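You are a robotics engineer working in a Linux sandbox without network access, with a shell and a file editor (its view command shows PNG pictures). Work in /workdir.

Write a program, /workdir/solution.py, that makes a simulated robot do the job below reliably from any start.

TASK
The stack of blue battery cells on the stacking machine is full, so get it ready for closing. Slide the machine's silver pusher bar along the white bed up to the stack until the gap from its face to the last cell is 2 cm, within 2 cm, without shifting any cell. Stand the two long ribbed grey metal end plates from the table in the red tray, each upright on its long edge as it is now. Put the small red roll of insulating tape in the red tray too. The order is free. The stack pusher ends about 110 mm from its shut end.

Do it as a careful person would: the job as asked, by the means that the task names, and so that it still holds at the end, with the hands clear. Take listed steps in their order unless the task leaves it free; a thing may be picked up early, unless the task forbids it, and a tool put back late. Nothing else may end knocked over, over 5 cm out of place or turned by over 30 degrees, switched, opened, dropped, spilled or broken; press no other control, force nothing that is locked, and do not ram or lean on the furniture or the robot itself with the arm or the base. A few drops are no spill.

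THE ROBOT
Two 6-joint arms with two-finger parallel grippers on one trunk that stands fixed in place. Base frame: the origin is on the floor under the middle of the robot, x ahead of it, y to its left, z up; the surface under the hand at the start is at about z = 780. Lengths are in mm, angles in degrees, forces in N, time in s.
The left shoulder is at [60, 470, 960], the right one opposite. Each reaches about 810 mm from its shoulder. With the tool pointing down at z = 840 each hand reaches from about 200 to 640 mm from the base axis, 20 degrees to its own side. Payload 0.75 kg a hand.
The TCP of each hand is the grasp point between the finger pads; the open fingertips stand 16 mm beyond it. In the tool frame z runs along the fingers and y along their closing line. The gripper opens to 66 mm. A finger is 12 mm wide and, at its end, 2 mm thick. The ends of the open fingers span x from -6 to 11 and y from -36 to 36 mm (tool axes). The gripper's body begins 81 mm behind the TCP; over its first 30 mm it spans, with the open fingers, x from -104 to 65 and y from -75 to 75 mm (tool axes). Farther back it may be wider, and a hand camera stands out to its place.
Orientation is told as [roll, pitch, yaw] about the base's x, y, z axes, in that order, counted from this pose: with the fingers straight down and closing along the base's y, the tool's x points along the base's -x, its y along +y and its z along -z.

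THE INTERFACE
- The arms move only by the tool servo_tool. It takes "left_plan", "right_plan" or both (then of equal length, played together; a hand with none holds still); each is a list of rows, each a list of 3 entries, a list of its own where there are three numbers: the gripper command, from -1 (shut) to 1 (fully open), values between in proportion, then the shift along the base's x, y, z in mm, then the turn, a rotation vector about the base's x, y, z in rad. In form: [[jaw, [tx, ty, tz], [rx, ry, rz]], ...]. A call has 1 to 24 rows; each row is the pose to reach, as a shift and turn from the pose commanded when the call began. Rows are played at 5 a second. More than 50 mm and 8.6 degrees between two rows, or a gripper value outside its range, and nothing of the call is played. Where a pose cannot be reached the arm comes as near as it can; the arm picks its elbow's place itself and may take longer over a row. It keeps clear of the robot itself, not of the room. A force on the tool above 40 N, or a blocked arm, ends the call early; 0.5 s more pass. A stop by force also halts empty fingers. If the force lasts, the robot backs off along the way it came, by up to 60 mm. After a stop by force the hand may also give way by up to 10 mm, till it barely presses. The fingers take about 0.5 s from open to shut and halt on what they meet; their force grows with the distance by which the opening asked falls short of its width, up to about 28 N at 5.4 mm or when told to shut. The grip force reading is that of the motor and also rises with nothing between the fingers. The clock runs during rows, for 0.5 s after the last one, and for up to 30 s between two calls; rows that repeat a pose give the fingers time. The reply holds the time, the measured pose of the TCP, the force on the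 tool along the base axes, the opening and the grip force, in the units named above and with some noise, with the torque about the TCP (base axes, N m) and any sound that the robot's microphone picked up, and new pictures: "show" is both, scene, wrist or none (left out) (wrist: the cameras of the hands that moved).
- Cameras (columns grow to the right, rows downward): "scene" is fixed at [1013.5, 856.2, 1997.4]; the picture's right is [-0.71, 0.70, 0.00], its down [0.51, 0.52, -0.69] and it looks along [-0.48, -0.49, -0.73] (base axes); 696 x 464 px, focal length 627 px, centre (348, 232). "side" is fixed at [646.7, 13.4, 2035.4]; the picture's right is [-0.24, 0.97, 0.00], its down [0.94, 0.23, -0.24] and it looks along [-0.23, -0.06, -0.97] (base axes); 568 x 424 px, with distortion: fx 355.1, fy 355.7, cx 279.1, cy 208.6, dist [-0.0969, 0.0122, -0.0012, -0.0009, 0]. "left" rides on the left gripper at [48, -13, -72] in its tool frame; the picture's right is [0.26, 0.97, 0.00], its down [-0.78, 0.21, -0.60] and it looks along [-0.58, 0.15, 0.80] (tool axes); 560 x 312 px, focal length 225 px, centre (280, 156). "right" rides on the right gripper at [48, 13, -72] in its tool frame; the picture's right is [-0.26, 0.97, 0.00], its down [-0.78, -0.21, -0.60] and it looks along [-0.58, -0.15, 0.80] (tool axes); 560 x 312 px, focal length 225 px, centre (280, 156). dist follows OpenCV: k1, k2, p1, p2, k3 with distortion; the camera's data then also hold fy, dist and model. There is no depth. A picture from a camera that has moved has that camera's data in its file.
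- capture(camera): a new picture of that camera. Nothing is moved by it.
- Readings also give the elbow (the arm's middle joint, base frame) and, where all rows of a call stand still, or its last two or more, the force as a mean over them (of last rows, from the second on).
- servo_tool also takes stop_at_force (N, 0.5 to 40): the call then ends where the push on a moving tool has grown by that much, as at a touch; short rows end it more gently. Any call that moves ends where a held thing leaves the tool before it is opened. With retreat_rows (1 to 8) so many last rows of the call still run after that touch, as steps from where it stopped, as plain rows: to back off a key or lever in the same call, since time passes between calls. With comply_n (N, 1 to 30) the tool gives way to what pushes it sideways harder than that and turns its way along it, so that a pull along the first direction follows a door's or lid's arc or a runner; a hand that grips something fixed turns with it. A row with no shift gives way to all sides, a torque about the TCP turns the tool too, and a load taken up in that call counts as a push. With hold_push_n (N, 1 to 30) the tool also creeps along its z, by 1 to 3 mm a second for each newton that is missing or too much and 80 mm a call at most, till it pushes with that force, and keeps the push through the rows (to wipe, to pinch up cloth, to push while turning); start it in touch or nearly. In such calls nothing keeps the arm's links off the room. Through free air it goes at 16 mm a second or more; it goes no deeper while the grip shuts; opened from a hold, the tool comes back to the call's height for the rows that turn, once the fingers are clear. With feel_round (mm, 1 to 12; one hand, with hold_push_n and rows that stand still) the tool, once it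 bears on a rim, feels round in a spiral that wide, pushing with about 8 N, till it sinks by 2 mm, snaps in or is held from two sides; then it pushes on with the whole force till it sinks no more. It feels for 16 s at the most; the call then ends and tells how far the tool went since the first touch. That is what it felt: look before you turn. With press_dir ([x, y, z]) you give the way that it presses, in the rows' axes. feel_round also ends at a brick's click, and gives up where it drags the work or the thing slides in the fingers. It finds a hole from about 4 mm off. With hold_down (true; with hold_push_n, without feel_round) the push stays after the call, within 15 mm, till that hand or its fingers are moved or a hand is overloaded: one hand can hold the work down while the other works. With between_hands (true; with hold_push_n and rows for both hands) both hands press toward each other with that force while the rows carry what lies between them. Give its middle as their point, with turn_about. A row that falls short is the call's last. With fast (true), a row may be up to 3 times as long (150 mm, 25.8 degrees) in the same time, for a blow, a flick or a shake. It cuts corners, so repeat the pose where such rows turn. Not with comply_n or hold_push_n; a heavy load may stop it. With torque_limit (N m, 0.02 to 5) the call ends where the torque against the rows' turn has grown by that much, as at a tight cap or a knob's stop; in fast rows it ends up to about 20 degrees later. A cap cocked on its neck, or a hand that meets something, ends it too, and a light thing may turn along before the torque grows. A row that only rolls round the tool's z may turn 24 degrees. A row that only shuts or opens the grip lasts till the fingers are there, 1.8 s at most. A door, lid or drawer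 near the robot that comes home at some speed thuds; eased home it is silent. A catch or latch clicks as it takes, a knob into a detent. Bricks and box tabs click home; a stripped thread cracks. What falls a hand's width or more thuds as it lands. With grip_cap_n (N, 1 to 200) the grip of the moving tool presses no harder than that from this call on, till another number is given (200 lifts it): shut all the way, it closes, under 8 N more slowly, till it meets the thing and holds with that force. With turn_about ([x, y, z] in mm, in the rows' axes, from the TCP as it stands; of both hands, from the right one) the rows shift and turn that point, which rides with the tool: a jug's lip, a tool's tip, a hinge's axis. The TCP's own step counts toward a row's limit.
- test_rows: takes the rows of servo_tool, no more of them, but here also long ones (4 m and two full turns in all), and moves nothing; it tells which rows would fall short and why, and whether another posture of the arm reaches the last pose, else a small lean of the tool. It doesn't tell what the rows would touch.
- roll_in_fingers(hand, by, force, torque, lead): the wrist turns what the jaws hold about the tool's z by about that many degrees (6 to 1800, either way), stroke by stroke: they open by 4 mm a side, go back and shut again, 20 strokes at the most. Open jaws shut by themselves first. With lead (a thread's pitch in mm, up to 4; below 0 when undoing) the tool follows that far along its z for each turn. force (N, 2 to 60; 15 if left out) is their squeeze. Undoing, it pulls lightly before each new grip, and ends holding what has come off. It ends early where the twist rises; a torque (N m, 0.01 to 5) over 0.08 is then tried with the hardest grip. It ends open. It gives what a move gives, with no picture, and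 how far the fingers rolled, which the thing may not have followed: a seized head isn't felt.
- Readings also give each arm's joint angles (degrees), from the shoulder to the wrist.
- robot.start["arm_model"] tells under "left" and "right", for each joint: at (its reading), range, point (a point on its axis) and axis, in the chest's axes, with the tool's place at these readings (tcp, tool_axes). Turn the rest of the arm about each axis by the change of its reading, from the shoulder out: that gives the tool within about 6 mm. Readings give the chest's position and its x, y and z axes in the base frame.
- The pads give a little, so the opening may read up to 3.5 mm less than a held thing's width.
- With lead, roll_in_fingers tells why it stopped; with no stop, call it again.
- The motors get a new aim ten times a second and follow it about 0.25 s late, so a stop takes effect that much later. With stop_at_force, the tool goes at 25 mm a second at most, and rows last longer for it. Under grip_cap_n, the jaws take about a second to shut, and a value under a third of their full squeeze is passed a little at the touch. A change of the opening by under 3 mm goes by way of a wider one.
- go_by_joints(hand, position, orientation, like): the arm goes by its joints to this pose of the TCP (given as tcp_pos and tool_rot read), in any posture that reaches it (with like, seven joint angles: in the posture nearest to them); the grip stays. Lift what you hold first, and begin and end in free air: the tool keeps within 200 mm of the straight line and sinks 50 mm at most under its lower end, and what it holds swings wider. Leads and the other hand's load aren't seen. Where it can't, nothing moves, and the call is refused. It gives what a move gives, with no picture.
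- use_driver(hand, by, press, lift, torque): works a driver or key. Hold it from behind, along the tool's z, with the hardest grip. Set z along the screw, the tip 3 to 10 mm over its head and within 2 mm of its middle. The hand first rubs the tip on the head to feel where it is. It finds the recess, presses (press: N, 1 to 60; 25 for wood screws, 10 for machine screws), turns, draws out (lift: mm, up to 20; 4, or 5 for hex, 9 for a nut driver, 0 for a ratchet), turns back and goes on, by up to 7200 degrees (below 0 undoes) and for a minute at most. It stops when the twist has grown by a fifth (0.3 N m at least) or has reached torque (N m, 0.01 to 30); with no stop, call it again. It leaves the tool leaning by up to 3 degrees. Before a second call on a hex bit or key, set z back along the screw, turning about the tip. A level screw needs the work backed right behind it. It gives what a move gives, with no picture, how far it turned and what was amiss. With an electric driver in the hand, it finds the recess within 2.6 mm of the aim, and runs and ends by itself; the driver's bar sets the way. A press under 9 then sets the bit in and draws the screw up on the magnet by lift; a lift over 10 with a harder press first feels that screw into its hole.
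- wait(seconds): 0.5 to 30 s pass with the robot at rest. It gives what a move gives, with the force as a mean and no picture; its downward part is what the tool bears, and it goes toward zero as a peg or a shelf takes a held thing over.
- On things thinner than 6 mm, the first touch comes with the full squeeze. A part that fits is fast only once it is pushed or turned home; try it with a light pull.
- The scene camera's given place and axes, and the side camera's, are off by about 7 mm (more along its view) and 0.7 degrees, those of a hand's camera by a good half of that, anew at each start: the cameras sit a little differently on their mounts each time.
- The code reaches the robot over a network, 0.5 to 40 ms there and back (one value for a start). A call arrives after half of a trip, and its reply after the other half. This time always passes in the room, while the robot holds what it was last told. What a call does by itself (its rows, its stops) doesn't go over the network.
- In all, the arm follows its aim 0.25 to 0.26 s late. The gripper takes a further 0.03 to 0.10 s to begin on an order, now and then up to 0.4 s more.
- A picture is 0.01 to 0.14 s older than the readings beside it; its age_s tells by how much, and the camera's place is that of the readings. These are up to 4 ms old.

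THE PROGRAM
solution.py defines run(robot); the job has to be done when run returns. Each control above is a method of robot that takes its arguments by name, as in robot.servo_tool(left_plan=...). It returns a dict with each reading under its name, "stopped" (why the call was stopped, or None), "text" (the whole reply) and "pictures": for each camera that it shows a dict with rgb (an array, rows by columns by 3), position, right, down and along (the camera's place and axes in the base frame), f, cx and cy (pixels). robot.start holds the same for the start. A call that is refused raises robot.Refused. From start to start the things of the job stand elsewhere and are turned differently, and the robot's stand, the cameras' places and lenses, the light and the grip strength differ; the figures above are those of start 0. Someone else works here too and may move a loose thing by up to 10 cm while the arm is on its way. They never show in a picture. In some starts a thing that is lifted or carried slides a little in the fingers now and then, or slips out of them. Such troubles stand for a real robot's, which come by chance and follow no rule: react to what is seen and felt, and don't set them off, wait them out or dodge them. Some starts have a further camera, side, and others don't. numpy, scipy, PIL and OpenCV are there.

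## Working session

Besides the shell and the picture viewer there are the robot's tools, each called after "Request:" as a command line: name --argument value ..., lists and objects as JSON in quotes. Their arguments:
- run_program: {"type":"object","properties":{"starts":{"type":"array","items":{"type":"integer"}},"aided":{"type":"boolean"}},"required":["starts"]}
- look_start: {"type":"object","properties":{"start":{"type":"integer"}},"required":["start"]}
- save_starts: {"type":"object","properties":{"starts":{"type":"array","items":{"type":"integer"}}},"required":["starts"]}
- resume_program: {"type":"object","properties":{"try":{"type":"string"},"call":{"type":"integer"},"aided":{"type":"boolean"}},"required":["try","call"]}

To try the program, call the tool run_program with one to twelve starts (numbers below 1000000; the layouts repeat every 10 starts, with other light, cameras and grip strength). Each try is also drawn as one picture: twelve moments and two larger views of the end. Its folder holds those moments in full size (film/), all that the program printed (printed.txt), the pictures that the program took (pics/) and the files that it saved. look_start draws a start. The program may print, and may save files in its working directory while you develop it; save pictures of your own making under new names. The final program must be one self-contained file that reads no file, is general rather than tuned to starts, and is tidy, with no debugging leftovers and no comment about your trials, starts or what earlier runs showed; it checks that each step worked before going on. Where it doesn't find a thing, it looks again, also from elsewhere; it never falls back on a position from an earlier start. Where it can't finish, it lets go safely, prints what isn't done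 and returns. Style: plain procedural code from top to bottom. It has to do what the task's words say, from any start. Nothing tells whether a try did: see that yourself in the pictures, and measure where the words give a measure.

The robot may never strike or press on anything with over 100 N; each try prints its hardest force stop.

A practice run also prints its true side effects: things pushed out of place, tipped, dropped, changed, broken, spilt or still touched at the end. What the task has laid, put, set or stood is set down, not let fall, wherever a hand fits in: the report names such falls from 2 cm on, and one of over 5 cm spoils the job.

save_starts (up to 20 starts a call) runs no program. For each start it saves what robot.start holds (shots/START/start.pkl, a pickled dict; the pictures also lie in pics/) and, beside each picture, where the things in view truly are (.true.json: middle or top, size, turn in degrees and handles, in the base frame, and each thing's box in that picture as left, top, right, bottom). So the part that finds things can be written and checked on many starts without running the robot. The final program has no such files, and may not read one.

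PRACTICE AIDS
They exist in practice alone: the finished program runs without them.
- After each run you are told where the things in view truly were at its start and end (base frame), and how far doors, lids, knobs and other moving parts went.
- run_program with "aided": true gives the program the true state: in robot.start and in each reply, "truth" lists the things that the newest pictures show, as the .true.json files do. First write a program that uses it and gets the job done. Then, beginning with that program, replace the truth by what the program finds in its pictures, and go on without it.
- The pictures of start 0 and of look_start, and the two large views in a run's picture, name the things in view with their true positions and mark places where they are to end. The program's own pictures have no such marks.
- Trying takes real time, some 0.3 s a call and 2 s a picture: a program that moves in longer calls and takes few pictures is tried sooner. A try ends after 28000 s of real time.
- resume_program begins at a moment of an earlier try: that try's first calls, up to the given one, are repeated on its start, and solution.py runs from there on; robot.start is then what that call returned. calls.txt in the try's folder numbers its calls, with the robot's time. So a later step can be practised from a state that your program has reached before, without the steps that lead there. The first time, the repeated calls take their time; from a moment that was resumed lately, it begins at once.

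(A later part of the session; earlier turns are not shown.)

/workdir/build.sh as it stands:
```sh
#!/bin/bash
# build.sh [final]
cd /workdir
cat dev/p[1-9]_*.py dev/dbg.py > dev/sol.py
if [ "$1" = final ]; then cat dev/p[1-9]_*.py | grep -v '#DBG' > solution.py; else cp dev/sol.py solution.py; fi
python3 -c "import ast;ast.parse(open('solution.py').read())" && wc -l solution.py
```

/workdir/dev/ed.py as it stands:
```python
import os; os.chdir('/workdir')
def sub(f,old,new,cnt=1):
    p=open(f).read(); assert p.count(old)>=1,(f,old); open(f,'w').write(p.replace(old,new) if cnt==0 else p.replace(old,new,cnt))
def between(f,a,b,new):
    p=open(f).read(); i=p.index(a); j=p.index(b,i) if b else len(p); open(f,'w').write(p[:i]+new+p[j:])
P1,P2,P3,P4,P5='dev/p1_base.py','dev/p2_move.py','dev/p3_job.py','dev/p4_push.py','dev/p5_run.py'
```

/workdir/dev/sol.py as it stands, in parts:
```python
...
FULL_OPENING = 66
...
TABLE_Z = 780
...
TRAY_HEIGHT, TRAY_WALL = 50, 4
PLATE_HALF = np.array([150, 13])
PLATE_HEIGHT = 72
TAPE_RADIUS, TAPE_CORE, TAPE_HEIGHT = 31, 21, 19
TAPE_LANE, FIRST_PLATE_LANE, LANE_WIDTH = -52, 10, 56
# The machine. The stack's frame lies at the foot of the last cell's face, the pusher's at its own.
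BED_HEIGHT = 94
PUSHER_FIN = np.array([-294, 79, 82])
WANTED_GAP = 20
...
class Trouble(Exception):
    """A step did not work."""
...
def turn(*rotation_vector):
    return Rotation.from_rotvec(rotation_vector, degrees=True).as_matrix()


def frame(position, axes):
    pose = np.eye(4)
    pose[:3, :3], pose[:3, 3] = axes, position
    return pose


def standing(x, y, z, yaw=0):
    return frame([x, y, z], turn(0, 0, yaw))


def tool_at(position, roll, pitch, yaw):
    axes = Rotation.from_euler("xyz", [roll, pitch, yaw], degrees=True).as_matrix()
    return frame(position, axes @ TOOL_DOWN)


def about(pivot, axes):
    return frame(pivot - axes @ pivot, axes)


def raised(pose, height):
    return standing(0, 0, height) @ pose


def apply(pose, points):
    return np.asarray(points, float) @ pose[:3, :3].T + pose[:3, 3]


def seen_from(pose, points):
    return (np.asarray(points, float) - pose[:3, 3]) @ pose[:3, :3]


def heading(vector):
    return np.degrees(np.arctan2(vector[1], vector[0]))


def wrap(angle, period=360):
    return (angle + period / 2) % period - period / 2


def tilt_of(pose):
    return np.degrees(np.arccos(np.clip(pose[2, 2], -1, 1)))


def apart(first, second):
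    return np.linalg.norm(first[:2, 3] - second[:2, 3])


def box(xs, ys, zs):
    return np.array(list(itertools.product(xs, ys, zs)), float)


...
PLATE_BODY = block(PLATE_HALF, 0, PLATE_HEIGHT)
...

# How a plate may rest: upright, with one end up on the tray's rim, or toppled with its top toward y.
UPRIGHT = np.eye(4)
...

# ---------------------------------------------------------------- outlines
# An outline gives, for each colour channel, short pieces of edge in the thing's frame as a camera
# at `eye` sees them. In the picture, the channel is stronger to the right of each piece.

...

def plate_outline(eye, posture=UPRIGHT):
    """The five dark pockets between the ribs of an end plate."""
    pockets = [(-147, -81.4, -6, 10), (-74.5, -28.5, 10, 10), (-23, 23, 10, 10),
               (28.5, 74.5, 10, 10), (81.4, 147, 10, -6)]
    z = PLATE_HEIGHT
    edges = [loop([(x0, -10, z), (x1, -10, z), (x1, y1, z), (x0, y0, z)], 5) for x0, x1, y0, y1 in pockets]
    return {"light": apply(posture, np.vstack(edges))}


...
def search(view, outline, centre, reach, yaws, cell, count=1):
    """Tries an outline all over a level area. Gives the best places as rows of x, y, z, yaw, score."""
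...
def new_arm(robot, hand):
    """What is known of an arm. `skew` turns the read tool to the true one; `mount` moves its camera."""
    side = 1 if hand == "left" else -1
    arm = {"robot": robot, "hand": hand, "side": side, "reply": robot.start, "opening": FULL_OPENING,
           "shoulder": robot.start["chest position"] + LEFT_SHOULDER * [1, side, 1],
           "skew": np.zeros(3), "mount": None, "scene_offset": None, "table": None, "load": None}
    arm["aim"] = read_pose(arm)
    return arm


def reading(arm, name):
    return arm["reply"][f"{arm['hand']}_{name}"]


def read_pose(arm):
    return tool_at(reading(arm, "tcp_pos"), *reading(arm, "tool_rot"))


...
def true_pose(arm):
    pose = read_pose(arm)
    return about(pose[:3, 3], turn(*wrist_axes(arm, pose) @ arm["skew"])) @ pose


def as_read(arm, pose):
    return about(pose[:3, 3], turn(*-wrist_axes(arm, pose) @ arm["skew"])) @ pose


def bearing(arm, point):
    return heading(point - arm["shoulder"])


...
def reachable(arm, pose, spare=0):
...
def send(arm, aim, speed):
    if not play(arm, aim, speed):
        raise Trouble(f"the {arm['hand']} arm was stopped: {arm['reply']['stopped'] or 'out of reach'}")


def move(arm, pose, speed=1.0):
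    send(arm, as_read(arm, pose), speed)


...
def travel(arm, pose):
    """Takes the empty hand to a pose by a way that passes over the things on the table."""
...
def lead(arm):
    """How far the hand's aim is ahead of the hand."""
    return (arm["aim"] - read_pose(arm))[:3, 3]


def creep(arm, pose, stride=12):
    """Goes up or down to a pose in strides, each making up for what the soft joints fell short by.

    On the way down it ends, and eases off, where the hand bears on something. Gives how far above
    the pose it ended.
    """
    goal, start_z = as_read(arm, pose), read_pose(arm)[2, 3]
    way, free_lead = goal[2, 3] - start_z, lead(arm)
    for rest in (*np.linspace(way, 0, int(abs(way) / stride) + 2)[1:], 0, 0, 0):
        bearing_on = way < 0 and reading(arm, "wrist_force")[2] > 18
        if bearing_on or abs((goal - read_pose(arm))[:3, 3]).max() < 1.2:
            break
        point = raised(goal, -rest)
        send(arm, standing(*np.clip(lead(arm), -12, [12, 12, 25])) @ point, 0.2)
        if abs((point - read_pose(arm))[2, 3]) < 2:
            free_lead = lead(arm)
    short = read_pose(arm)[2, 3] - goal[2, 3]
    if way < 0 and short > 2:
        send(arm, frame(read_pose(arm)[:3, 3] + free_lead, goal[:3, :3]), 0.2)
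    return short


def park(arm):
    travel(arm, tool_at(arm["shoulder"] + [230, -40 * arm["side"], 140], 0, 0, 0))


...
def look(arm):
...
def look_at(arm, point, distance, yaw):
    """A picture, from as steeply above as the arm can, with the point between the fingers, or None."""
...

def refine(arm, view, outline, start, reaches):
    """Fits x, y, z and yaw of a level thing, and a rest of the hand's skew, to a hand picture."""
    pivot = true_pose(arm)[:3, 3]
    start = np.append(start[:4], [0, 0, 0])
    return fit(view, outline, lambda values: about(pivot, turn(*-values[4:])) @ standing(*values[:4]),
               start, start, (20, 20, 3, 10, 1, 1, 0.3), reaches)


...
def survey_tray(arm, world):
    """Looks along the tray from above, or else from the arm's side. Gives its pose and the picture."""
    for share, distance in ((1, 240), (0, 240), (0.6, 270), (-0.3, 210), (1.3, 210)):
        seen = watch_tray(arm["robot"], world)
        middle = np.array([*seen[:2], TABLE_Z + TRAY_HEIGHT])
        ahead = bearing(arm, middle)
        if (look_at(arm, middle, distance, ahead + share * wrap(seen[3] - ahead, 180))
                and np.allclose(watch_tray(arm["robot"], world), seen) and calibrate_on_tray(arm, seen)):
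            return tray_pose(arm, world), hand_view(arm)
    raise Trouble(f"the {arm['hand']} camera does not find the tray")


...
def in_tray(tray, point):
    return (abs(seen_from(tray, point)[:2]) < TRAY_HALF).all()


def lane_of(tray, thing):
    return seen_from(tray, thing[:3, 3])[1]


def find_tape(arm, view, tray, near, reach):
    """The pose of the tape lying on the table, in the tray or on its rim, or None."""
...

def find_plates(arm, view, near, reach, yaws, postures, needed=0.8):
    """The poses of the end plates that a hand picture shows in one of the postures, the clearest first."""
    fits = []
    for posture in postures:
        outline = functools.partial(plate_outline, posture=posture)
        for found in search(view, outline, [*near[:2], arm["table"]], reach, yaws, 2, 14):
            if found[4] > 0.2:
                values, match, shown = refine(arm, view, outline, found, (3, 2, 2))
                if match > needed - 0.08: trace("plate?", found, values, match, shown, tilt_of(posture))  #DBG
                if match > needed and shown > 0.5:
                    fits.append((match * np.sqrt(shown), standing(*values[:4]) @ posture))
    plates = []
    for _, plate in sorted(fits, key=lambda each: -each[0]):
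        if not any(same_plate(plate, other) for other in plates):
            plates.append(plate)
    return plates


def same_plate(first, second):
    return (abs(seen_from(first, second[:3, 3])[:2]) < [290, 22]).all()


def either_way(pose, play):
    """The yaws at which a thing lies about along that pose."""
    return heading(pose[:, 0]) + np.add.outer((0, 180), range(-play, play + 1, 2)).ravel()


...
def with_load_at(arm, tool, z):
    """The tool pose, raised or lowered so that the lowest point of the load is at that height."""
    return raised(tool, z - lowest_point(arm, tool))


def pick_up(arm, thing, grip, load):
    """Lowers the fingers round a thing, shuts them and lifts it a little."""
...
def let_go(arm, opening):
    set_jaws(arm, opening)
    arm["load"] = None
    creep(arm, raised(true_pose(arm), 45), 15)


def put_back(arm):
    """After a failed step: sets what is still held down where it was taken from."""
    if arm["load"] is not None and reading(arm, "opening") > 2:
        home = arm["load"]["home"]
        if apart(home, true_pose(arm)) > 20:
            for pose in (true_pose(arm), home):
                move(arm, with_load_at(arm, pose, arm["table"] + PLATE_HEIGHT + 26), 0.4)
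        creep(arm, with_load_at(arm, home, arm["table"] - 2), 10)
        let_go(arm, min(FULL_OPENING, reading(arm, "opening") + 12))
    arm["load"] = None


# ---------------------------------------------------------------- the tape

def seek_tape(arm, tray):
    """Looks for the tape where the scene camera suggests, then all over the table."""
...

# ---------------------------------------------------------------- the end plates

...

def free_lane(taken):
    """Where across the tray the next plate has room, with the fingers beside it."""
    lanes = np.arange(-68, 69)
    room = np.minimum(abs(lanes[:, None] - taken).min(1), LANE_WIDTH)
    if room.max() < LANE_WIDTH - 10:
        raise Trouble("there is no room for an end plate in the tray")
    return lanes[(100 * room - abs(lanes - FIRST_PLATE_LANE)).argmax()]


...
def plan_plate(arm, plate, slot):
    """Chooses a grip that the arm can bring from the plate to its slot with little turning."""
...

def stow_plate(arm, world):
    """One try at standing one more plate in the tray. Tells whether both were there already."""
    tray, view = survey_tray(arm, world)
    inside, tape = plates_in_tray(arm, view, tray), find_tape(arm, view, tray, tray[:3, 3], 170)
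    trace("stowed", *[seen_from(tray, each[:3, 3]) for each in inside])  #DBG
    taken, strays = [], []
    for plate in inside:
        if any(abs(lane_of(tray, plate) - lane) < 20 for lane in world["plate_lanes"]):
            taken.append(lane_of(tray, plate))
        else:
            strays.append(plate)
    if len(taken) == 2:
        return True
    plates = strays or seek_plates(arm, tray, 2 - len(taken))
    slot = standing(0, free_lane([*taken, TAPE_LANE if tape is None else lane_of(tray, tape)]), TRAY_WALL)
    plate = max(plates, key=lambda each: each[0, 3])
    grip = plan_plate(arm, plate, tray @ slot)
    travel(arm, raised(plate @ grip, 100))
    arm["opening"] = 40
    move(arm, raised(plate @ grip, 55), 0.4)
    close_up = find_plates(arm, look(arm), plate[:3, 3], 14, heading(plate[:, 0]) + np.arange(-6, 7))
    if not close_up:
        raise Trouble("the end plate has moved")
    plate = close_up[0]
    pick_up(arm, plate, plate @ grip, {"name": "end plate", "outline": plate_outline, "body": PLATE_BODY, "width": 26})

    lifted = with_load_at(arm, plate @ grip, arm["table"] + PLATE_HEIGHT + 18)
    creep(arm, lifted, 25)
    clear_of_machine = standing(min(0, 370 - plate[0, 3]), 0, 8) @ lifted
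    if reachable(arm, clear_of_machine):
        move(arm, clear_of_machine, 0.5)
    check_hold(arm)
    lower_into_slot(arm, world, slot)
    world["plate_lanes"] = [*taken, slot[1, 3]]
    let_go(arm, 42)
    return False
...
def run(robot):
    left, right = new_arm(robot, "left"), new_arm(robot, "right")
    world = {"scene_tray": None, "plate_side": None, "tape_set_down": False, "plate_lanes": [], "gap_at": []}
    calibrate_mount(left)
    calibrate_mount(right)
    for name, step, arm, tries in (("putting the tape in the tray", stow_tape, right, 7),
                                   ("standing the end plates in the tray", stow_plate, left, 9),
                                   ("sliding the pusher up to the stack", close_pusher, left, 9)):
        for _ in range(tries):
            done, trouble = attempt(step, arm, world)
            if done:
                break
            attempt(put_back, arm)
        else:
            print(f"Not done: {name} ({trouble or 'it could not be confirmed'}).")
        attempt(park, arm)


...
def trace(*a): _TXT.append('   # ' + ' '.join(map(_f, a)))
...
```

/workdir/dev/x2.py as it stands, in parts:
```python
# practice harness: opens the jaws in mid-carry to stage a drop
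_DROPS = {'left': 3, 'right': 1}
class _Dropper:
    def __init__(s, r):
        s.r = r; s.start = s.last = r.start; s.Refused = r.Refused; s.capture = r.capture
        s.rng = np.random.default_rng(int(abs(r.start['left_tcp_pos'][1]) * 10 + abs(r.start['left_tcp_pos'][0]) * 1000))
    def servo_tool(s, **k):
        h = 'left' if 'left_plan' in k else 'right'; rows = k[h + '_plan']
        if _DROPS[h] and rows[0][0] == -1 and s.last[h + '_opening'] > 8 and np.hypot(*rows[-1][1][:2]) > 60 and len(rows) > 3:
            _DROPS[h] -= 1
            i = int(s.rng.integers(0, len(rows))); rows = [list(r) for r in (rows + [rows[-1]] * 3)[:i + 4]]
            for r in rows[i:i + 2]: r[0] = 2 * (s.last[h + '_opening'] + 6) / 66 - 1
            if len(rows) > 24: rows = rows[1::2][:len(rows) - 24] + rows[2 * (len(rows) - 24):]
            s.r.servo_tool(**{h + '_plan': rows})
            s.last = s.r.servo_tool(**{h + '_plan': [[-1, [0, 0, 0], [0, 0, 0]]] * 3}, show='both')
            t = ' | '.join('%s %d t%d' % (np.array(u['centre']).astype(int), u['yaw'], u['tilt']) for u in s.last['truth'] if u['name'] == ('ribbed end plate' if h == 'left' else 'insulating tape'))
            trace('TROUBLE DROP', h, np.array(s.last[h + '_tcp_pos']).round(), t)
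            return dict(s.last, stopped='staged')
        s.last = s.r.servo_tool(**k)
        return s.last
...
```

```bash
cd /workdir/dev && python3 - <<'E'
from ed import *
between(P1,"# How a plate may rest","\n\n# ---------------------------------------------------------------- outlines",'''# How a plate may stand: on the table, in the tray, or with one end up on the tray's rim.
ON_TABLE, ON_TRAY_FLOOR = standing(0, 0, 0), standing(0, 0, TRAY_WALL)
PERCHED = [about(np.array([end * PLATE_HALF[0], 0, 0]), turn(0, end * slope, 0))
           for end in (-1, 1) for slope in (10, 13, 16, 19)]
''')
sub(P1,"posture=UPRIGHT","posture=ON_TABLE")
sub(P1,"BED_HEIGHT = 94\n","MACHINE_FRONT_X, BED_HEIGHT = 575, 94\n")
sub(P1,"PLATE_HEIGHT = 72\n","PLATE_HEIGHT, PLATE_WALL = 72, 3\n")
sub(P2,'"table": None, "load": None}','"table": None, "load": None, "drops": []}')
between(P2,"def creep(arm","def park(arm)",'''def nudge(arm, pose):
    """One short step, which makes up for what the soft joints fell short by."""
    send(arm, standing(*np.clip(lead(arm), -12, [12, 12, 25])) @ as_read(arm, pose), 0.2)


def creep(arm, pose, stride=12):
    """Goes up or down to a pose in short steps. Gives how far above the pose it ended.

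    On the way down it ends, and eases off, where the hand bears on something.
    """
    way, free_lead = (pose - read_pose(arm))[2, 3], lead(arm)
    for rest in (*np.linspace(way, 0, int(abs(way) / stride) + 2)[1:], 0, 0, 0):
        bearing_on = way < 0 and reading(arm, "wrist_force")[2] > 18
        if bearing_on or abs((pose - read_pose(arm))[:3, 3]).max() < 1.2:
            break
        point = raised(pose, -rest)
        nudge(arm, point)
        if abs((point - read_pose(arm))[2, 3]) < 2:
            free_lead = lead(arm)
    short = (read_pose(arm) - pose)[2, 3]
    if way < 0 and short > 2:
        move(arm, frame(read_pose(arm)[:3, 3] + free_lead, pose[:3, :3]), 0.2)
    return short


''')
sub(P2,'''def refine(arm''','''def look_along(arm, thing, distance, share=1):
    """A picture of a long thing, with the hand turned by that share of the way to lie along it, or None."""
    ahead = bearing(arm, thing[:3, 3])
    return look_at(arm, thing[:3, 3], distance, ahead + share * wrap(heading(thing[:, 0]) - ahead, 180))


def refine(arm''')
between(P2,"        middle = np.array([*seen[:2], TABLE_Z + TRAY_HEIGHT])","                and np.allclose(watch_tray",'''        if (look_along(arm, standing(*seen[:2], TABLE_Z + TRAY_HEIGHT, seen[3]), distance, share)
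''')
between(P3,"def put_back(arm):","\n\n# ---------------------------------------------------------------- the tape",'''def put_back(arm):
    """After a failed step: sets what is still held down where it was taken from, or notes where it fell."""
    load = arm["load"]
    if load is not None and reading(arm, "opening") > 2:
        if apart(load["home"], true_pose(arm)) > 20:
            for pose in (true_pose(arm), load["home"]):
                move(arm, with_load_at(arm, pose, arm["table"] + PLATE_HEIGHT + 26), 0.4)
        creep(arm, with_load_at(arm, load["home"], arm["table"] - 2), 10)
        let_go(arm, min(FULL_OPENING, reading(arm, "opening") + 12))
    elif load is not None:
        lost = true_pose(arm) @ load["pose"]
        arm["drops"].insert(0, standing(*lost[:2, 3], arm["table"], heading(lost[:, 0])))
        arm["load"] = None
''')
between(P3,"# ---------------------------------------------------------------- the end plates","def free_lane",'''# ---------------------------------------------------------------- an end plate that has toppled

def seek_toppled(arm):
    """The middle of a plate that lies on its side near where one fell, with y toward its top."""
    for share, fell in itertools.product((1, 0), arm["drops"]):
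        lying, score = fell, 0
        for reach in (110, 20):
            view = look_along(arm, lying, 240, share)
            if view:
                *values, score = search(view, flank_outline, lying[:3, 3], reach, either_way(lying, 20), 2)[0]
                lying = standing(*values)
                trace("flank", np.array(values), score)  #DBG
        if score > 0.55:
            return lying @ standing(0, 0, 0, 180 * (seen_from(lying, fell[:3, 3])[1] > 0))
    raise Trouble("an end plate is not found")


def pinch(lying, end, slope, opening, lean=45):
    """The tool pose with a finger in a toppled plate's middle pocket, once it is raised to that slope."""
    foot = lying @ frame([0, -PLATE_HEIGHT / 2, 0], turn(slope, 0, 0))
    lip = apply(foot, [0, PLATE_HEIGHT, 2 * PLATE_HALF[1] - PLATE_WALL])
    return frame(lip, lying[:3, :3] @ turn(-lean, 0, 0)) @ tool_at([0, -opening / 2, 0], 0, 0, end)


def plan_pinch(arm, toppled, tray):
    """The side to pinch from, the hand's turn, and how far the plate must first give way to the hand."""
    hand = box(range(-104, 66, 13), (-20, 30, 75), (-40, -81, -111))
    for side, shove, end in itertools.product((0, 180), (0, 20, 40, 60, 80), (0, 180)):
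        lying = toppled @ standing(0, 0, 0, side)
        first, last = (pinch(lying @ standing(0, way - shove, 0), end, slope, 34) for way, slope in ((26, 0), (0, 45)))
        clear = all(point[0] < MACHINE_FRONT_X - 15 and not in_tray(tray, point) for point in apply(first, hand))
        if clear and all(reachable(arm, pose) for pose in (first, raised(first, 100), last)):
            return lying, end, shove
    raise Trouble("a toppled end plate lies where the hand has no room to raise it")


def raise_plate(arm, tray):
    """Stands a toppled plate up on the table, or first shoves it to where the hand has room for that."""
    lying, end, shove = plan_pinch(arm, seek_toppled(arm), tray)
    trace("pinch", lying[:3, 3], heading(lying[:, 1]), end, shove)  #DBG
    opening, lean, depth = (0, 0, shove + 15) if shove else (34, 45, 6)
    way_in = [pinch(lying @ standing(0, way, 0), end, 0, opening, lean) for way in np.linspace(26, -depth, 8)]
    travel(arm, raised(way_in[0], 100))
    arm["opening"] = opening
    if creep(arm, way_in[0], 20) > 6:
        raise Trouble("the fingers met something beside the toppled end plate")
    for pose in way_in + way_in[-1:] * 2:
        nudge(arm, pose)
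    if shove:
        return
    lying = lying @ standing(0, -depth, 0)
    for slope, arm["opening"] in ((4, 22), (12, 12), (22, 0), (33, 0), (45, 0)):
        nudge(arm, pinch(lying, end, slope, arm["opening"]))
    if abs(reading(arm, "opening") - PLATE_WALL) > 2:
        raise Trouble("the wall of the toppled end plate is not between the fingers")
    plate = lying @ frame([0, -PLATE_HEIGHT / 2, 0], turn(-45, 0, 0)) @ standing(0, -PLATE_HALF[1], 0)
    arm["load"] = {"body": PLATE_BODY, "pose": np.linalg.inv(pinch(lying, end, 45, PLATE_WALL)) @ plate,
                   "home": pinch(lying, end, 45, 0, 0)}
    for lean in range(40, -1, -8):
        nudge(arm, with_load_at(arm, pinch(lying, end, 45, 0, lean), arm["table"] + 8))
    put_back(arm)


# ---------------------------------------------------------------- the end plates

def seek_plates(arm, stowed):
    """Looks for standing plates that are not stowed: where one fell, then from place to place over the table."""
    plates = []
    for fell in arm["drops"]:
        view = look_along(arm, raised(fell, PLATE_HEIGHT), 250)
        if view:
            plates += find_plates(arm, view, fell[:3, 3], 110, either_way(fell, 20), [ON_TABLE, *PERCHED],
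                                  stowed + plates)
    for x, y, yaw in ((340, 410, -90), (400, 420, 0), (440, 400, -70), (380, 560, 0), (400, 260, -30)):
        view = len(stowed + plates) < 2 and look_at(arm, np.array([x, y, TABLE_Z + PLATE_HEIGHT]), 250, yaw)
        if view:
            plates += find_plates(arm, view, [x, y], 190, range(0, 360, 2), [ON_TABLE], stowed + plates)
    return plates


''')
between(P3,"def stow_plate(arm, world):","    pick_up(arm, plate, plate @ grip",'''def stow_plate(arm, world):
    """One try at standing one more plate in the tray. Tells whether both had been set down there already."""
    tray, view = survey_tray(arm, world)
    tape = find_tape(arm, view, tray, tray[:3, 3], 170)
    stowed, strays = [], []
    for plate in find_plates(arm, view, tray[:3, 3], 100, either_way(tray, 30), [ON_TRAY_FLOOR]):
        set_down = any(abs(lane_of(tray, plate) - lane) < 20 for lane in world["plate_lanes"])
        (stowed if set_down else strays).append(plate)
    trace("stowed", *[seen_from(tray, each[:3, 3]) for each in stowed], len(strays))  #DBG
    if len(stowed) == 2:
        return True
    plates = strays or seek_plates(arm, stowed)
    if not plates:
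        raise_plate(arm, tray)
        return False
    taken = [lane_of(tray, plate) for plate in stowed]
    slot = standing(0, free_lane([*taken, TAPE_LANE if tape is None else lane_of(tray, tape)]), TRAY_WALL)
    plate = max(plates, key=lambda each: (tilt_of(each) > 5, each[0, 3]))
    grip = plan_plate(arm, plate, tray @ slot)
    travel(arm, raised(plate @ grip, 100))
    arm["opening"] = 40
    move(arm, raised(plate @ grip, 55), 0.4)
    close_up = find_plates(arm, look(arm), plate[:3, 3], 16, heading(plate[:, 0]) + np.arange(-6, 7),
                           PERCHED if tilt_of(plate) > 5 else [ON_TRAY_FLOOR if strays else ON_TABLE], needed=0.72)
    if not close_up:
        raise Trouble("the end plate has moved")
    plate = close_up[0]
''')
sub(P2,"postures, needed=0.8):","postures, known=(), needed=0.8):")
sub(P2,'''"""The poses of the end plates that a hand picture shows in one of the postures, the clearest first."""''','''"""The poses of the end plates, but for known ones, that a hand picture shows, the clearest first."""''')
between(P2,"        if not any(same_plate(plate, other)","def either_way",'''        if all((abs(seen_from(other, plate[:3, 3])[:2]) > [290, 22]).any() for other in (*known, *plates)):
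            plates.append(plate)
    return plates


''')
sub(P5,"stow_plate, left, 9","stow_plate, left, 12")
E
grep -B3 -A1 'TROUBLE.*has moved' ../runs/016_start504/trace.txt | cut -c1-170
python3 - <<'E'
s=open('/workdir/dev/x2.py').read()
s=s.replace("{'left': 3, 'right': 1}","{'left': 2, 'right': 0}")
s=s.replace("np.hypot(*rows[-1][1][:2]) > 60 and len(rows) > 3:","np.hypot(*rows[-1][1][:2]) > 60 and len(rows) > 3 and not s.fallen:")
s=s.replace("s.capture = r.capture","s.capture = r.capture; s.fallen = False")
s=s.replace("i = int(s.rng.integers(0, len(rows)))","i = int(s.rng.integers(1, len(rows) // 3 if abs(rows[-1][2][2]) > 0.3 else len(rows) - 4))")
s=s.replace("            return dict(s.last, stopped","            s.fallen = any(u['tilt'] > 5 for u in s.last['truth'] if u['name'] == 'ribbed end plate')\n            return dict(s.last, stopped")
s=s.replace("[:i + 4]]","[:i + 2]]")
open('/workdir/dev/x2.py','w').write(s)
E
cd .. && ./build.sh && cat dev/sol.py dev/x2.py > solution.py; cat > dev/brief.py <<'E'
import sys,glob,re
for g in sys.argv[1:]:
  for run in sorted(glob.glob('/workdir/runs/'+g)):
    T=open(run+'/trace.txt').read().split('\n'); o=[]; n=0; last=None; gaps=[]; true=None
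    for l in T:
        m=re.match(r'(\d+) ',l)
        if m: n=m.group(1)
        if 'TROUBLE' in l and 'staged' not in l:
            t=re.sub(r'the \w+ arm was stopped: stopped in row \d+ \(\w+ hand\): ','',l.split('TROUBLE')[1]).split(';')[0][:100]
            o.append('again' if t==last else f'\n   {n}:'+t); last=t
        elif 'passed its limit' in l: o.append(f'\n   {n}:FORCE')
        if '# pinch' in l or '# flank' in l: o.append(f'\n   {n}:'+l.strip(' #'))
        if 'PUSH' in l: true=l.split('PUSH')[1].split()[0]
        if '# pusher' in l and float(l.split()[-3])>0.72: gaps.append(f'{l.split()[3]}/{true}')
        if 'Error' in l: o.append(l)
    print(run.split('/')[-1],*gaps,*o)
E
```

```text
91 l t94 d[84 -78 -155.0] p[386.7 392.7 941.9] r[-1.2 0.10 -85.3] F[ 3 -1  7] o66.0
92 l t95 d[0 0 -45.0] p[387 392.4 897.1] r[-1.1 0 -85.4] F[3 1 6] o40.2
93 l t96 d[0 0 0] p[387 392.4 896.6] r[-1.1 0 -85.4] F[2 0 8] o40.2 PIC TRUE plate [383.0, 394.0, 816.0] 5.0 0
   # TROUBLE stow_plate the end plate has moved
94 capture {'camera': 'scene'}
--
102 l t110 d[84 -78 -156.0] p[383 392.5 942.4] r[-1.3 0.40 -85.6] F[ 1 -1  6] o66.0
103 l t111 d[0 0 -45.0] p[385.3 391 897.1] r[-1 0.10 -85.6] F[ 4 -1  7] o40.1
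104 l t112 d[0 0 0] p[385 390.9 896.1] r[-1 0.10 -85.6] F[ 2 -1  7] o40.1 PIC TRUE plate [383.0, 394.0, 816.0] 5.0 0
   # TROUBLE stow_plate the end plate has moved
105 capture {'camera': 'scene'}
--
113 l t125 d[84 -78 -156.0] p[384.4 391 940.7] r[-1 0.20 -85.3] F[ 2 -2  7] o66.0
114 l t126 d[0 0 -45.0] p[386.5 390.3 894.9] r[-1.1 0.20 -85.4] F[2 0 6] o40.1
115 l t127 d[0 0 0] p[386.4 390.6 894.3] r[-1.1 0.20 -85.4] F[3 0 7] o40.1 PIC TRUE plate [383.0, 394.0, 816.0] 5.0 0
   # TROUBLE stow_plate the end plate has moved
116 capture {'camera': 'scene'}
1135 solution.py
```

Request:
run_program --starts '[500,502,503,504,506]' --aided true

```text
start 500: the program ran to its end; ended at 859 s after 653 calls; force stops 0; side effects: none; picture: runs/017_start500/film.png
truly, at the start (base frame, mm): stack pusher middle [788.0, 301.0, 899.0], slid to -150.0 (shut 90.0, open -500.0); ribbed end plate middle [274.0, 424.0, 816.0], turned 6.0 degrees; reject tray middle [395.0, 106.0, 805.0], turned 172.0 degrees; ribbed end plate middle [353.0, 400.0, 816.0], turned 0.0 degrees; insulating tape middle [390.0, -147.0, 789.0], turned 17.0 degrees; stack press button middle [560.0, -485.0, 832.0], slid to -0.0 (shut 0.0, open 5.0); pusher back button middle [560.0, -430.0, 832.0], slid to -0.0 (shut 0.0, open 5.0); cell call button middle [560.0, -540.0, 832.0], slid to -0.0 (shut 0.0, open 5.0); clamp switch middle [560.0, -608.0, 838.0], turned to -45.0 degrees (shut -45.0, open 45.0)
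truly, at the end (base frame, mm): stack pusher middle [788.0, 170.0, 899.0], slid to -18.6 (shut 90.0, open -500.0); ribbed end plate middle [393.0, 106.0, 820.0], turned 80.0 degrees; reject tray middle [393.0, 96.0, 805.0], turned 172.0 degrees; ribbed end plate middle [401.0, 163.0, 820.0], turned 79.0 degrees; insulating tape middle [285.0, 59.0, 793.0], turned 55.0 degrees; busbar middle [425.0, 563.0, 787.0], turned -87.0 degrees; busbar middle [473.0, 563.0, 787.0], turned -91.0 degrees; pusher back button middle [560.0, -430.0, 832.0], slid to -0.0 (shut 0.0, open 5.0); busbar middle [425.0, 619.0, 787.0], turned -93.0 degrees; stack press button middle [560.0, -485.0, 832.0], slid to -0.0 (shut 0.0, open 5.0); busbar tray middle [450.0, 620.0, 790.0], turned -90.0 degrees; cell call button middle [560.0, -540.0, 832.0], slid to -0.0 (shut 0.0, open 5.0); busbar middle [473.0, 619.0, 787.0], turned -94.0 degrees; busbar middle [425.0, 675.0, 787.0], turned -94.0 degrees; clamp switch middle [560.0, -608.0, 838.0], turned to -45.0 degrees (shut -45.0, open 45.0); busbar middle [473.0, 675.0, 787.0], turned -89.0 degrees
truly, parts that move: stack pusher slides from 90 (shut) to -500 (open) mm: -150 at the start, -150 to -18.6 on the way, -18.6 at the end; stack press button slides from 0 (shut) to 5 (open) mm: -0 at the start, -0 to -0 on the way, -0 at the end; pusher back button slides from 0 (shut) to 5 (open) mm: -0 at the start, -0 to -0 on the way, -0 at the end; cell call button slides from 0 (shut) to 5 (open) mm: -0 at the start, -0 to -0 on the way, -0 at the end; clamp switch turns from -45 (shut) to 45 (open) degrees: -45 at the start, -45 to -45 on the way, -45 at the end; hold-down clamp slides from 0 (shut) to 10 (open) mm: -0 at the start, -0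 to -0 on the way, -0 at the end

start 502: the program ran to its end; ended at 347 s after 309 calls; force stops 0; side effects: none; picture: runs/017_start502/film.png
truly, at the start (base frame, mm): stack pusher middle [788.0, 301.0, 899.0], slid to -150.0 (shut 90.0, open -500.0); ribbed end plate middle [283.0, 400.0, 816.0], turned 0.0 degrees; reject tray middle [345.0, 70.0, 805.0], turned -90.0 degrees; ribbed end plate middle [336.0, 416.0, 816.0], turned 174.0 degrees; insulating tape middle [355.0, -207.0, 789.0], turned 117.0 degrees; busbar middle [425.0, 563.0, 787.0], turned -87.0 degrees; busbar middle [473.0, 563.0, 787.0], turned -91.0 degrees; busbar middle [425.0, 619.0, 787.0], turned -93.0 degrees; busbar tray middle [450.0, 620.0, 790.0], turned -90.0 degrees; busbar middle [473.0, 619.0, 787.0], turned -94.0 degrees; stack press button middle [560.0, -485.0, 832.0], slid to -0.0 (shut 0.0, open 5.0); pusher back button middle [560.0, -430.0, 832.0], slid to -0.0 (shut 0.0, open 5.0); busbar middle [425.0, 675.0, 787.0], turned -94.0 degrees; cell call button middle [560.0, -540.0, 832.0], slid to -0.0 (shut 0.0, open 5.0); busbar middle [473.0, 675.0, 787.0], turned -89.0 degrees; clamp switch middle [560.0, -608.0, 838.0], turned to -45.0 degrees (shut -45.0, open 45.0)
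truly, at the end (base frame, mm): stack pusher middle [788.0, 171.0, 899.0], slid to -19.8 (shut 90.0, open -500.0); ribbed end plate middle [278.0, 66.0, 820.0], turned -1.0 degrees; reject tray middle [344.0, 66.0, 805.0], turned -90.0 degrees; ribbed end plate middle [335.0, 65.0, 820.0], turned 179.0 degrees; insulating tape middle [396.0, -36.0, 793.0], turned 157.0 degrees; busbar middle [425.0, 563.0, 787.0], turned -87.0 degrees; pusher back button middle [560.0, -430.0, 832.0], slid to -0.0 (shut 0.0, open 5.0); busbar middle [473.0, 563.0, 787.0], turned -91.0 degrees; stack press button middle [560.0, -485.0, 832.0], slid to -0.0 (shut 0.0, open 5.0); busbar middle [425.0, 619.0, 787.0], turned -93.0 degrees; cell call button middle [560.0, -540.0, 832.0], slid to -0.0 (shut 0.0, open 5.0); busbar tray middle [450.0, 620.0, 790.0], turned -90.0 degrees; busbar middle [473.0, 619.0, 787.0], turned -94.0 degrees; clamp switch middle [560.0, -608.0, 838.0], turned to -45.0 degrees (shut -45.0, open 45.0); busbar middle [425.0, 675.0, 787.0], turned -94.0 degrees; busbar middle [473.0, 675.0, 787.0], turned -89.0 degrees
truly, parts that move: stack pusher slides from 90 (shut) to -500 (open) mm: -150 at the start, -150 to -19.8 on the way, -19.8 at the end; stack press button slides from 0 (shut) to 5 (open) mm: -0 at the start, -0 to -0 on the way, -0 at the end; pusher back button slides from 0 (shut) to 5 (open) mm: -0 at the start, -0 to -0 on the way, -0 at the end; cell call button slides from 0 (shut) to 5 (open) mm: -0 at the start, -0 to -0 on the way, -0 at the end; clamp switch turns from -45 (shut) to 45 (open) degrees: -45 at the start, -45 to -45 on the way, -45 at the end; hold-down clamp slides from 0 (shut) to 10 (open) mm: -0 at the start, -0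 to -0 on the way, -0 at the end

start 503: the program ran to its end; ended at 100 s after 92 calls; force stops 0; side effects: end plate is still touched; picture: runs/017_start503/film.png
truly, at the start (base frame, mm): stack pusher middle [788.0, 301.0, 899.0], slid to -150.0 (shut 90.0, open -500.0); ribbed end plate middle [283.0, 400.0, 816.0], turned 0.0 degrees; reject tray middle [393.0, 94.0, 805.0], turned -171.0 degrees; ribbed end plate middle [441.0, 383.0, 816.0], turned -140.0 degrees; insulating tape middle [361.0, -123.0, 789.0], turned -130.0 degrees; stack press button middle [560.0, -485.0, 832.0], slid to -0.0 (shut 0.0, open 5.0); pusher back button middle [560.0, -430.0, 832.0], slid to -0.0 (shut 0.0, open 5.0); cell call button middle [560.0, -540.0, 832.0], slid to -0.0 (shut 0.0, open 5.0); clamp switch middle [560.0, -608.0, 838.0], turned to -45.0 degrees (shut -45.0, open 45.0)
truly, at the end (base frame, mm): stack pusher middle [788.0, 301.0, 899.0], slid to -150.0 (shut 90.0, open -500.0); ribbed end plate middle [283.0, 400.0, 816.0], turned 0.0 degrees; reject tray middle [393.0, 94.0, 805.0], turned -172.0 degrees; ribbed end plate middle [436.0, 387.0, 907.0], turned -140.0 degrees; insulating tape middle [349.0, 39.0, 793.0], turned -86.0 degrees; busbar middle [425.0, 563.0, 787.0], turned -87.0 degrees; busbar middle [473.0, 563.0, 787.0], turned -91.0 degrees; busbar middle [425.0, 619.0, 787.0], turned -93.0 degrees; busbar middle [473.0, 619.0, 787.0], turned -94.0 degrees; busbar tray middle [450.0, 620.0, 790.0], turned -90.0 degrees; busbar middle [425.0, 675.0, 787.0], turned -94.0 degrees; busbar middle [473.0, 675.0, 787.0], turned -89.0 degrees; pusher back button middle [560.0, -430.0, 832.0], slid to -0.0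 (shut 0.0, open 5.0); stack press button middle [560.0, -485.0, 832.0], slid to -0.0 (shut 0.0, open 5.0); cell call button middle [560.0, -540.0, 832.0], slid to -0.0 (shut 0.0, open 5.0); height gauge block middle [460.0, 780.0, 825.0], turned -85.0 degrees
truly, parts that move: stack pusher slides from 90 (shut) to -500 (open) mm: -150 at the start, -150 to -150 on the way, -150 at the end; stack press button slides from 0 (shut) to 5 (open) mm: -0 at the start, -0 to -0 on the way, -0 at the end; pusher back button slides from 0 (shut) to 5 (open) mm: -0 at the start, -0 to -0 on the way, -0 at the end; cell call button slides from 0 (shut) to 5 (open) mm: -0 at the start, -0 to -0 on the way, -0 at the end; clamp switch turns from -45 (shut) to 45 (open) degrees: -45 at the start, -45 to -45 on the way, -45 at the end
solution.py", line 1113, in call
    r = getattr(s.r, name)(**k); s.keep(name, k, r)
  File "solution.py", line 1147, in servo_tool
    i = int(s.rng.integers(1, len(rows) // 3 if abs(rows[-1][2][2]) > 0.3 else len(rows) - 4)); rows = [list(r) for r in (rows + [rows[-1]] * 3)[:i + 2]]
            ~~~~~~~~~~~~~~^^^^^^^^^^^^^^^^^^^^^^^^^^^^^^^^^^^^^^^^^^^^^^^^^^^^^^^^^^^^^^^^^^^
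  File "numpy/random/_generator.pyx", line 677, in numpy.random._generator.Generator.integers
  File "numpy/random/_bounded_integers.pyx", line 1334, in numpy.random._bounded_integers._rand_int64
ValueError: low >= high

start 504: the program ran to its end; ended at 786 s after 526 calls; force stops 0; side effects: end plate tipped; end plate was dropped, not set down; ribbed end plate was let fall 11 cm into its place; picture: runs/017_start504/film.png
truly, at the start (base frame, mm): stack pusher middle [788.0, 351.0, 899.0], slid to -150.0 (shut 90.0, open -500.0); ribbed end plate middle [311.0, 429.0, 816.0], turned -7.0 degrees; reject tray middle [412.0, 111.0, 805.0], turned -7.0 degrees; ribbed end plate middle [383.0, 394.0, 816.0], turned 5.0 degrees; insulating tape middle [337.0, -216.0, 789.0], turned 175.0 degrees; busbar middle [425.0, 613.0, 787.0], turned -87.0 degrees; main switch middle [325.0, -757.0, 852.0], turned to 0.0 degrees (shut -90.0, open 0.0); cell call button middle [560.0, -490.0, 832.0], slid to -0.0 (shut 0.0, open 5.0); stack press button middle [560.0, -435.0, 832.0], slid to -0.0 (shut 0.0, open 5.0); clamp switch middle [560.0, -558.0, 838.0], turned to -45.0 degrees (shut -45.0, open 45.0); busbar middle [473.0, 613.0, 787.0], turned -91.0 degrees; pusher back button middle [560.0, -380.0, 832.0], slid to -0.0 (shut 0.0, open 5.0); busbar middle [425.0, 669.0, 787.0], turned -93.0 degrees
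truly, at the end (base frame, mm): stack pusher middle [788.0, 221.0, 899.0], slid to -19.7 (shut 90.0, open -500.0); ribbed end plate middle [415.0, 124.0, 820.0], turned 83.0 degrees; reject tray middle [412.0, 110.0, 805.0], turned -7.0 degrees; ribbed end plate middle [375.0, 384.0, 793.0], turned -20.0 degrees; insulating tape middle [351.0, 70.0, 793.0], turned -160.0 degrees; stack press button middle [560.0, -435.0, 832.0], slid to -0.0 (shut 0.0, open 5.0); cell call button middle [560.0, -490.0, 832.0], slid to -0.0 (shut 0.0, open 5.0); pusher back button middle [560.0, -380.0, 832.0], slid to -0.0 (shut 0.0, open 5.0); busbar middle [425.0, 613.0, 787.0], turned -87.0 degrees; clamp switch middle [560.0, -558.0, 838.0], turned to -45.0 degrees (shut -45.0, open 45.0); busbar middle [473.0, 613.0, 787.0], turned -91.0 degrees; main switch middle [325.0, -757.0, 852.0], turned to 0.0 degrees (shut -90.0, open 0.0); busbar middle [425.0, 669.0, 787.0], turned -93.0 degrees; busbar tray middle [450.0, 670.0, 790.0], turned -90.0 degrees; busbar middle [473.0, 669.0, 787.0], turned -94.0 degrees
truly, parts that move: stack pusher slides from 90 (shut) to -500 (open) mm: -150 at the start, -150 to -19.7 on the way, -19.7 at the end; main switch turns from -90 (shut) to 0 (open) degrees: 0 at the start, 0 to 0 on the way, 0 at the end; cell call button slides from 0 (shut) to 5 (open) mm: -0 at the start, -0 to -0 on the way, -0 at the end; stack press button slides from 0 (shut) to 5 (open) mm: -0 at the start, -0 to -0 on the way, -0 at the end; clamp switch turns from -45 (shut) to 45 (open) degrees: -45 at the start, -45 to -45 on the way, -45 at the end; pusher back button slides from 0 (shut) to 5 (open) mm: -0 at the start, -0 to -0 on the way, -0 at the end
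Not done: standing the end plates in the tray (the fingers met something beside the toppled end plate).

start 506: the program ran to its end; ended at 779 s after 516 calls; force stops 1, the hardest at 57 N; side effects: end plate tipped; end plate was dropped, not set down; ribbed end plate was let fall 10 cm into its place; picture: runs/017_start506/film.png
truly, at the start (base frame, mm): stack pusher middle [788.0, 301.0, 899.0], slid to -150.0 (shut 90.0, open -500.0); ribbed end plate middle [274.0, 456.0, 816.0], turned -4.0 degrees; reject tray middle [371.0, 45.0, 805.0], turned 173.0 degrees; ribbed end plate middle [353.0, 410.0, 816.0], turned 1.0 degrees; insulating tape middle [333.0, -157.0, 789.0], turned 129.0 degrees; stack press button middle [560.0, -485.0, 832.0], slid to -0.0 (shut 0.0, open 5.0); pusher back button middle [560.0, -430.0, 832.0], slid to -0.0 (shut 0.0, open 5.0); cell call button middle [560.0, -540.0, 832.0], slid to -0.0 (shut 0.0, open 5.0); clamp switch middle [560.0, -608.0, 838.0], turned to -45.0 degrees (shut -45.0, open 45.0)
truly, at the end (base frame, mm): stack pusher middle [788.0, 169.0, 899.0], slid to -17.8 (shut 90.0, open -500.0); ribbed end plate middle [372.0, 57.0, 820.0], turned 80.0 degrees; reject tray middle [371.0, 44.0, 805.0], turned 173.0 degrees; ribbed end plate middle [378.0, 330.0, 793.0], turned -72.0 degrees; insulating tape middle [265.0, 4.0, 793.0], turned 164.0 degrees; busbar middle [425.0, 563.0, 787.0], turned -87.0 degrees; pusher back button middle [560.0, -430.0, 832.0], slid to -0.0 (shut 0.0, open 5.0); busbar middle [473.0, 563.0, 787.0], turned -91.0 degrees; stack press button middle [560.0, -485.0, 832.0], slid to -0.0 (shut 0.0, open 5.0); busbar middle [425.0, 619.0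, 787.0], turned -93.0 degrees; cell call button middle [560.0, -540.0, 832.0], slid to -0.0 (shut 0.0, open 5.0); busbar tray middle [450.0, 620.0, 790.0], turned -90.0 degrees; busbar middle [473.0, 619.0, 787.0], turned -94.0 degrees; clamp switch middle [560.0, -608.0, 838.0], turned to -45.0 degrees (shut -45.0, open 45.0); busbar middle [425.0, 675.0, 787.0], turned -94.0 degrees; busbar middle [473.0, 675.0, 787.0], turned -89.0 degrees
truly, parts that move: stack pusher slides from 90 (shut) to -500 (open) mm: -150 at the start, -150 to -17.8 on the way, -17.8 at the end; stack press button slides from 0 (shut) to 5 (open) mm: -0 at the start, -0 to -0 on the way, -0 at the end; pusher back button slides from 0 (shut) to 5 (open) mm: -0 at the start, -0 to -0 on the way, -0 at the end; cell call button slides from 0 (shut) to 5 (open) mm: -0 at the start, -0 to -0 on the way, -0 at the end; clamp switch turns from -45 (shut) to 45 (open) degrees: -45 at the start, -45 to -45 on the way, -45 at the end; main switch turns from -90 (shut) to 0 (open) degrees: 0 at the start, 0 to 0 on the way, 0 at the end; hold-down clamp slides from 0 (shut) to 10 (open) mm: -0 at the start, -0 to -0 on the way, -0 at the end
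Not done: standing the end plates in the tray (the fingers met something beside the toppled end plate).
```

```bash
cd /workdir && python3 dev/brief.py '017_*'
```

```text
017_start500 150.6/-150.0 75.4/-76.8 17.8/-18.6 
   86: DROP left [360.0 326.0 934.0] [274 424 816] 6 t0 | [353 354 816] 19 t0 
   119: DROP left [365.0 292.0 935.0] [273 424 816] 6 t0 | [373 344 806] -67 t90 
   210:flank [373.3 336.9 781.4 116.8] 0.63 
   212:flank [373.3 336.9 781.4 116.8] 0.69 
   212:pinch [373.3 336.9 781.4] 26.79 180 0 
   238: stow_plate the wall of the toppled end plate is not between the fingers 
   260:flank [325.3 314.9 781.4 140.8] 0.68 
   262:flank [327.3 314.9 781.4 320.8] 0.76 
   262:pinch [327.3 314.9 781.4] -129.21 180 80 
   303:flank [389.3 388.9 781.4 -43.2] 0.59 
   305:flank [393.3 386.9 781.4 -43.2] 0.70 
   305:pinch [393.3 386.9 781.4] 46.79 180 0 
   329: stow_plate the held thing left the tool 
   351:flank [367.3 368.9 781.4 -41.2] 0.60 
   353:flank [369.3 368.9 781.4 138.8] 0.69 
   353:pinch [369.3 368.9 781.4] 48.79 180 0 again 
   399:flank [345.3 346.9 781.4 138.8] 0.66 
   401:flank [347.3 346.9 781.4 318.8] 0.70 
   401:pinch [347.3 346.9 781.4] 48.79 0 0 again 
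   443:flank [321.3 326.9 781.4 138.8] 0.60 
   445:flank [323.3 326.9 781.4 138.8] 0.75 
   445:pinch [323.3 326.9 781.4] -131.21 180 80 
   488:flank [389.3 398.9 781.4 -45.2] 0.57 
   490:flank [393.3 398.9 781.4 134.8] 0.64 
   490:pinch [393.3 398.9 781.4] 44.79 180 0
017_start502 150.5/-150.0 78.5/-79.6 22.6/-19.8 
   87: DROP left [330.0 339.0 933.0] [283 400 816] 0 t0 | [329 385 816] 176 t0 
   98: stow_plate the end plate has moved 
   127: DROP left [333.0 264.0 934.0] [283 400 816] 0 t0 | [327 321 847] 180 t12
017_start503 
   11: stow_tape the tape has moved ValueError: low >= high
017_start504 147.7/-150.0 148.6/-150.0 77.2/-78.4 19.1/-19.7 
   12: stow_tape the tape has moved 
   85: stow_plate the end plate has moved 
   117: DROP left [371.0 360.0 938.0] [311 429 816] -7 t0 | [346 392 816] 0 t0 
   151: DROP left [361.0 336.0 936.0] [308 430 816] -6 t0 | [375 384 793] -20 t90 
   246:flank [376.9 387.4 781.9 -85.3] 0.72 
   248:flank [376.9 387.4 781.9 -85.3] 0.83 
   248:pinch [376.9 387.4 781.9] 4.66 180 0 
   255: stow_plate the fingers met something beside the toppled end plate 
   277:flank [376.9 389.4 781.9 -85.3] 0.72 
   279:flank [376.9 387.4 781.9 -85.3] 0.83 
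   279:pinch [376.9 387.4 781.9] 4.66 180 0 again 
   308:flank [376.9 387.4 781.9 -85.3] 0.73 
   310:flank [376.9 387.4 781.9 94.7] 0.78 
   310:pinch [376.9 387.4 781.9] 4.66 180 0 again 
   339:flank [376.9 387.4 781.9 -85.3] 0.75 
   341:flank [376.9 387.4 781.9 -85.3] 0.84 
   341:pinch [376.9 387.4 781.9] 4.66 180 0 again 
   370:flank [378.9 387.4 781.9 94.7] 0.69 
   372:flank [376.9 387.4 781.9 274.7] 0.82 
   372:pinch [376.9 387.4 781.9] 4.66 180 0 again 
   401:flank [376.9 387.4 781.9 -85.3] 0.69 
   403:flank [376.9 387.4 781.9 94.7] 0.83 
   403:pinch [376.9 387.4 781.9] 4.66 180 0 again 
   432:flank [376.9 387.4 781.9 94.7] 0.73 
   434:flank [376.9 387.4 781.9 274.7] 0.84 
   434:pinch [376.9 387.4 781.9] 4.66 180 0 again 
   463:flank [376.9 389.4 781.9 94.7] 0.60 
   465:flank [376.9 387.4 781.9 274.7] 0.80 
   465:pinch [376.9 387.4 781.9] 4.66 180 0 again
017_start506 149.5/-149.8 75.3/-76.0 17.9/-17.8 
   87: DROP left [356.0 289.0 936.0] [274 456 816] -4 t0 | [424 338 793] 100 t90 
   174:flank [422.4 337.5 781.5 -78.4] 0.68 
   176:flank [422.4 335.5 781.5 101.6] 0.77 
   176:pinch [422.4 335.5 781.5] 11.56 180 20 
   217:flank [372.4 327.5 781.5 101.6] 0.56 
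   219:flank [374.4 327.5 781.5 279.6] 0.79 
   219:pinch [374.4 327.5 781.5] 9.56 180 0 
   226: stow_plate the fingers met something beside the toppled end plate 
   246:flank [372.4 327.5 781.5 101.6] 0.59 
   248:flank [374.4 327.5 781.5 279.6] 0.83 
   248:pinch [374.4 327.5 781.5] 9.56 180 0 
   255:FORCE 
   255: stow_plate the force on the tool passed its limit at 57 N (the readings are from after the stop) 
   275:flank [372.4 327.5 781.5 101.6] 0.58 
   277:flank [376.4 327.5 781.5 279.6] 0.79 
   277:pinch [376.4 327.5 781.5] 9.56 180 0 
   285: stow_plate the fingers met something beside the toppled end plate 
   305:flank [372.4 321.5 781.5 -78.4] 0.56 
   307:flank [374.4 327.5 781.5 99.6] 0.82 
   307:pinch [374.4 327.5 781.5] 9.56 180 0 again 
   335:flank [370.4 327.5 781.5 -78.4] 0.56 
   337:flank [374.4 327.5 781.5 99.6] 0.81 
   337:pinch [374.4 327.5 781.5] 9.56 180 0 again 
   365:flank [372.4 321.5 781.5 101.6] 0.57 
   367:flank [374.4 327.5 781.5 279.6] 0.83 
   367:pinch [374.4 327.5 781.5] 9.56 180 0 again 
   395:flank [370.4 329.5 781.5 101.6] 0.56 
   397:flank [374.4 327.5 781.5 99.6] 0.84 
   397:pinch [374.4 327.5 781.5] 9.56 180 0 again 
   425:flank [370.4 327.5 781.5 -78.4] 0.57 
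   427:flank [374.4 327.5 781.5 -80.4] 0.82 
   427:pinch [374.4 327.5 781.5] 9.56 180 0 again 
   455:flank [372.4 327.5 781.5 101.6] 0.58 
   457:flank [374.4 327.5 781.5 99.6] 0.75 
   457:pinch [374.4 327.5 781.5] 9.56 180 0 again
```

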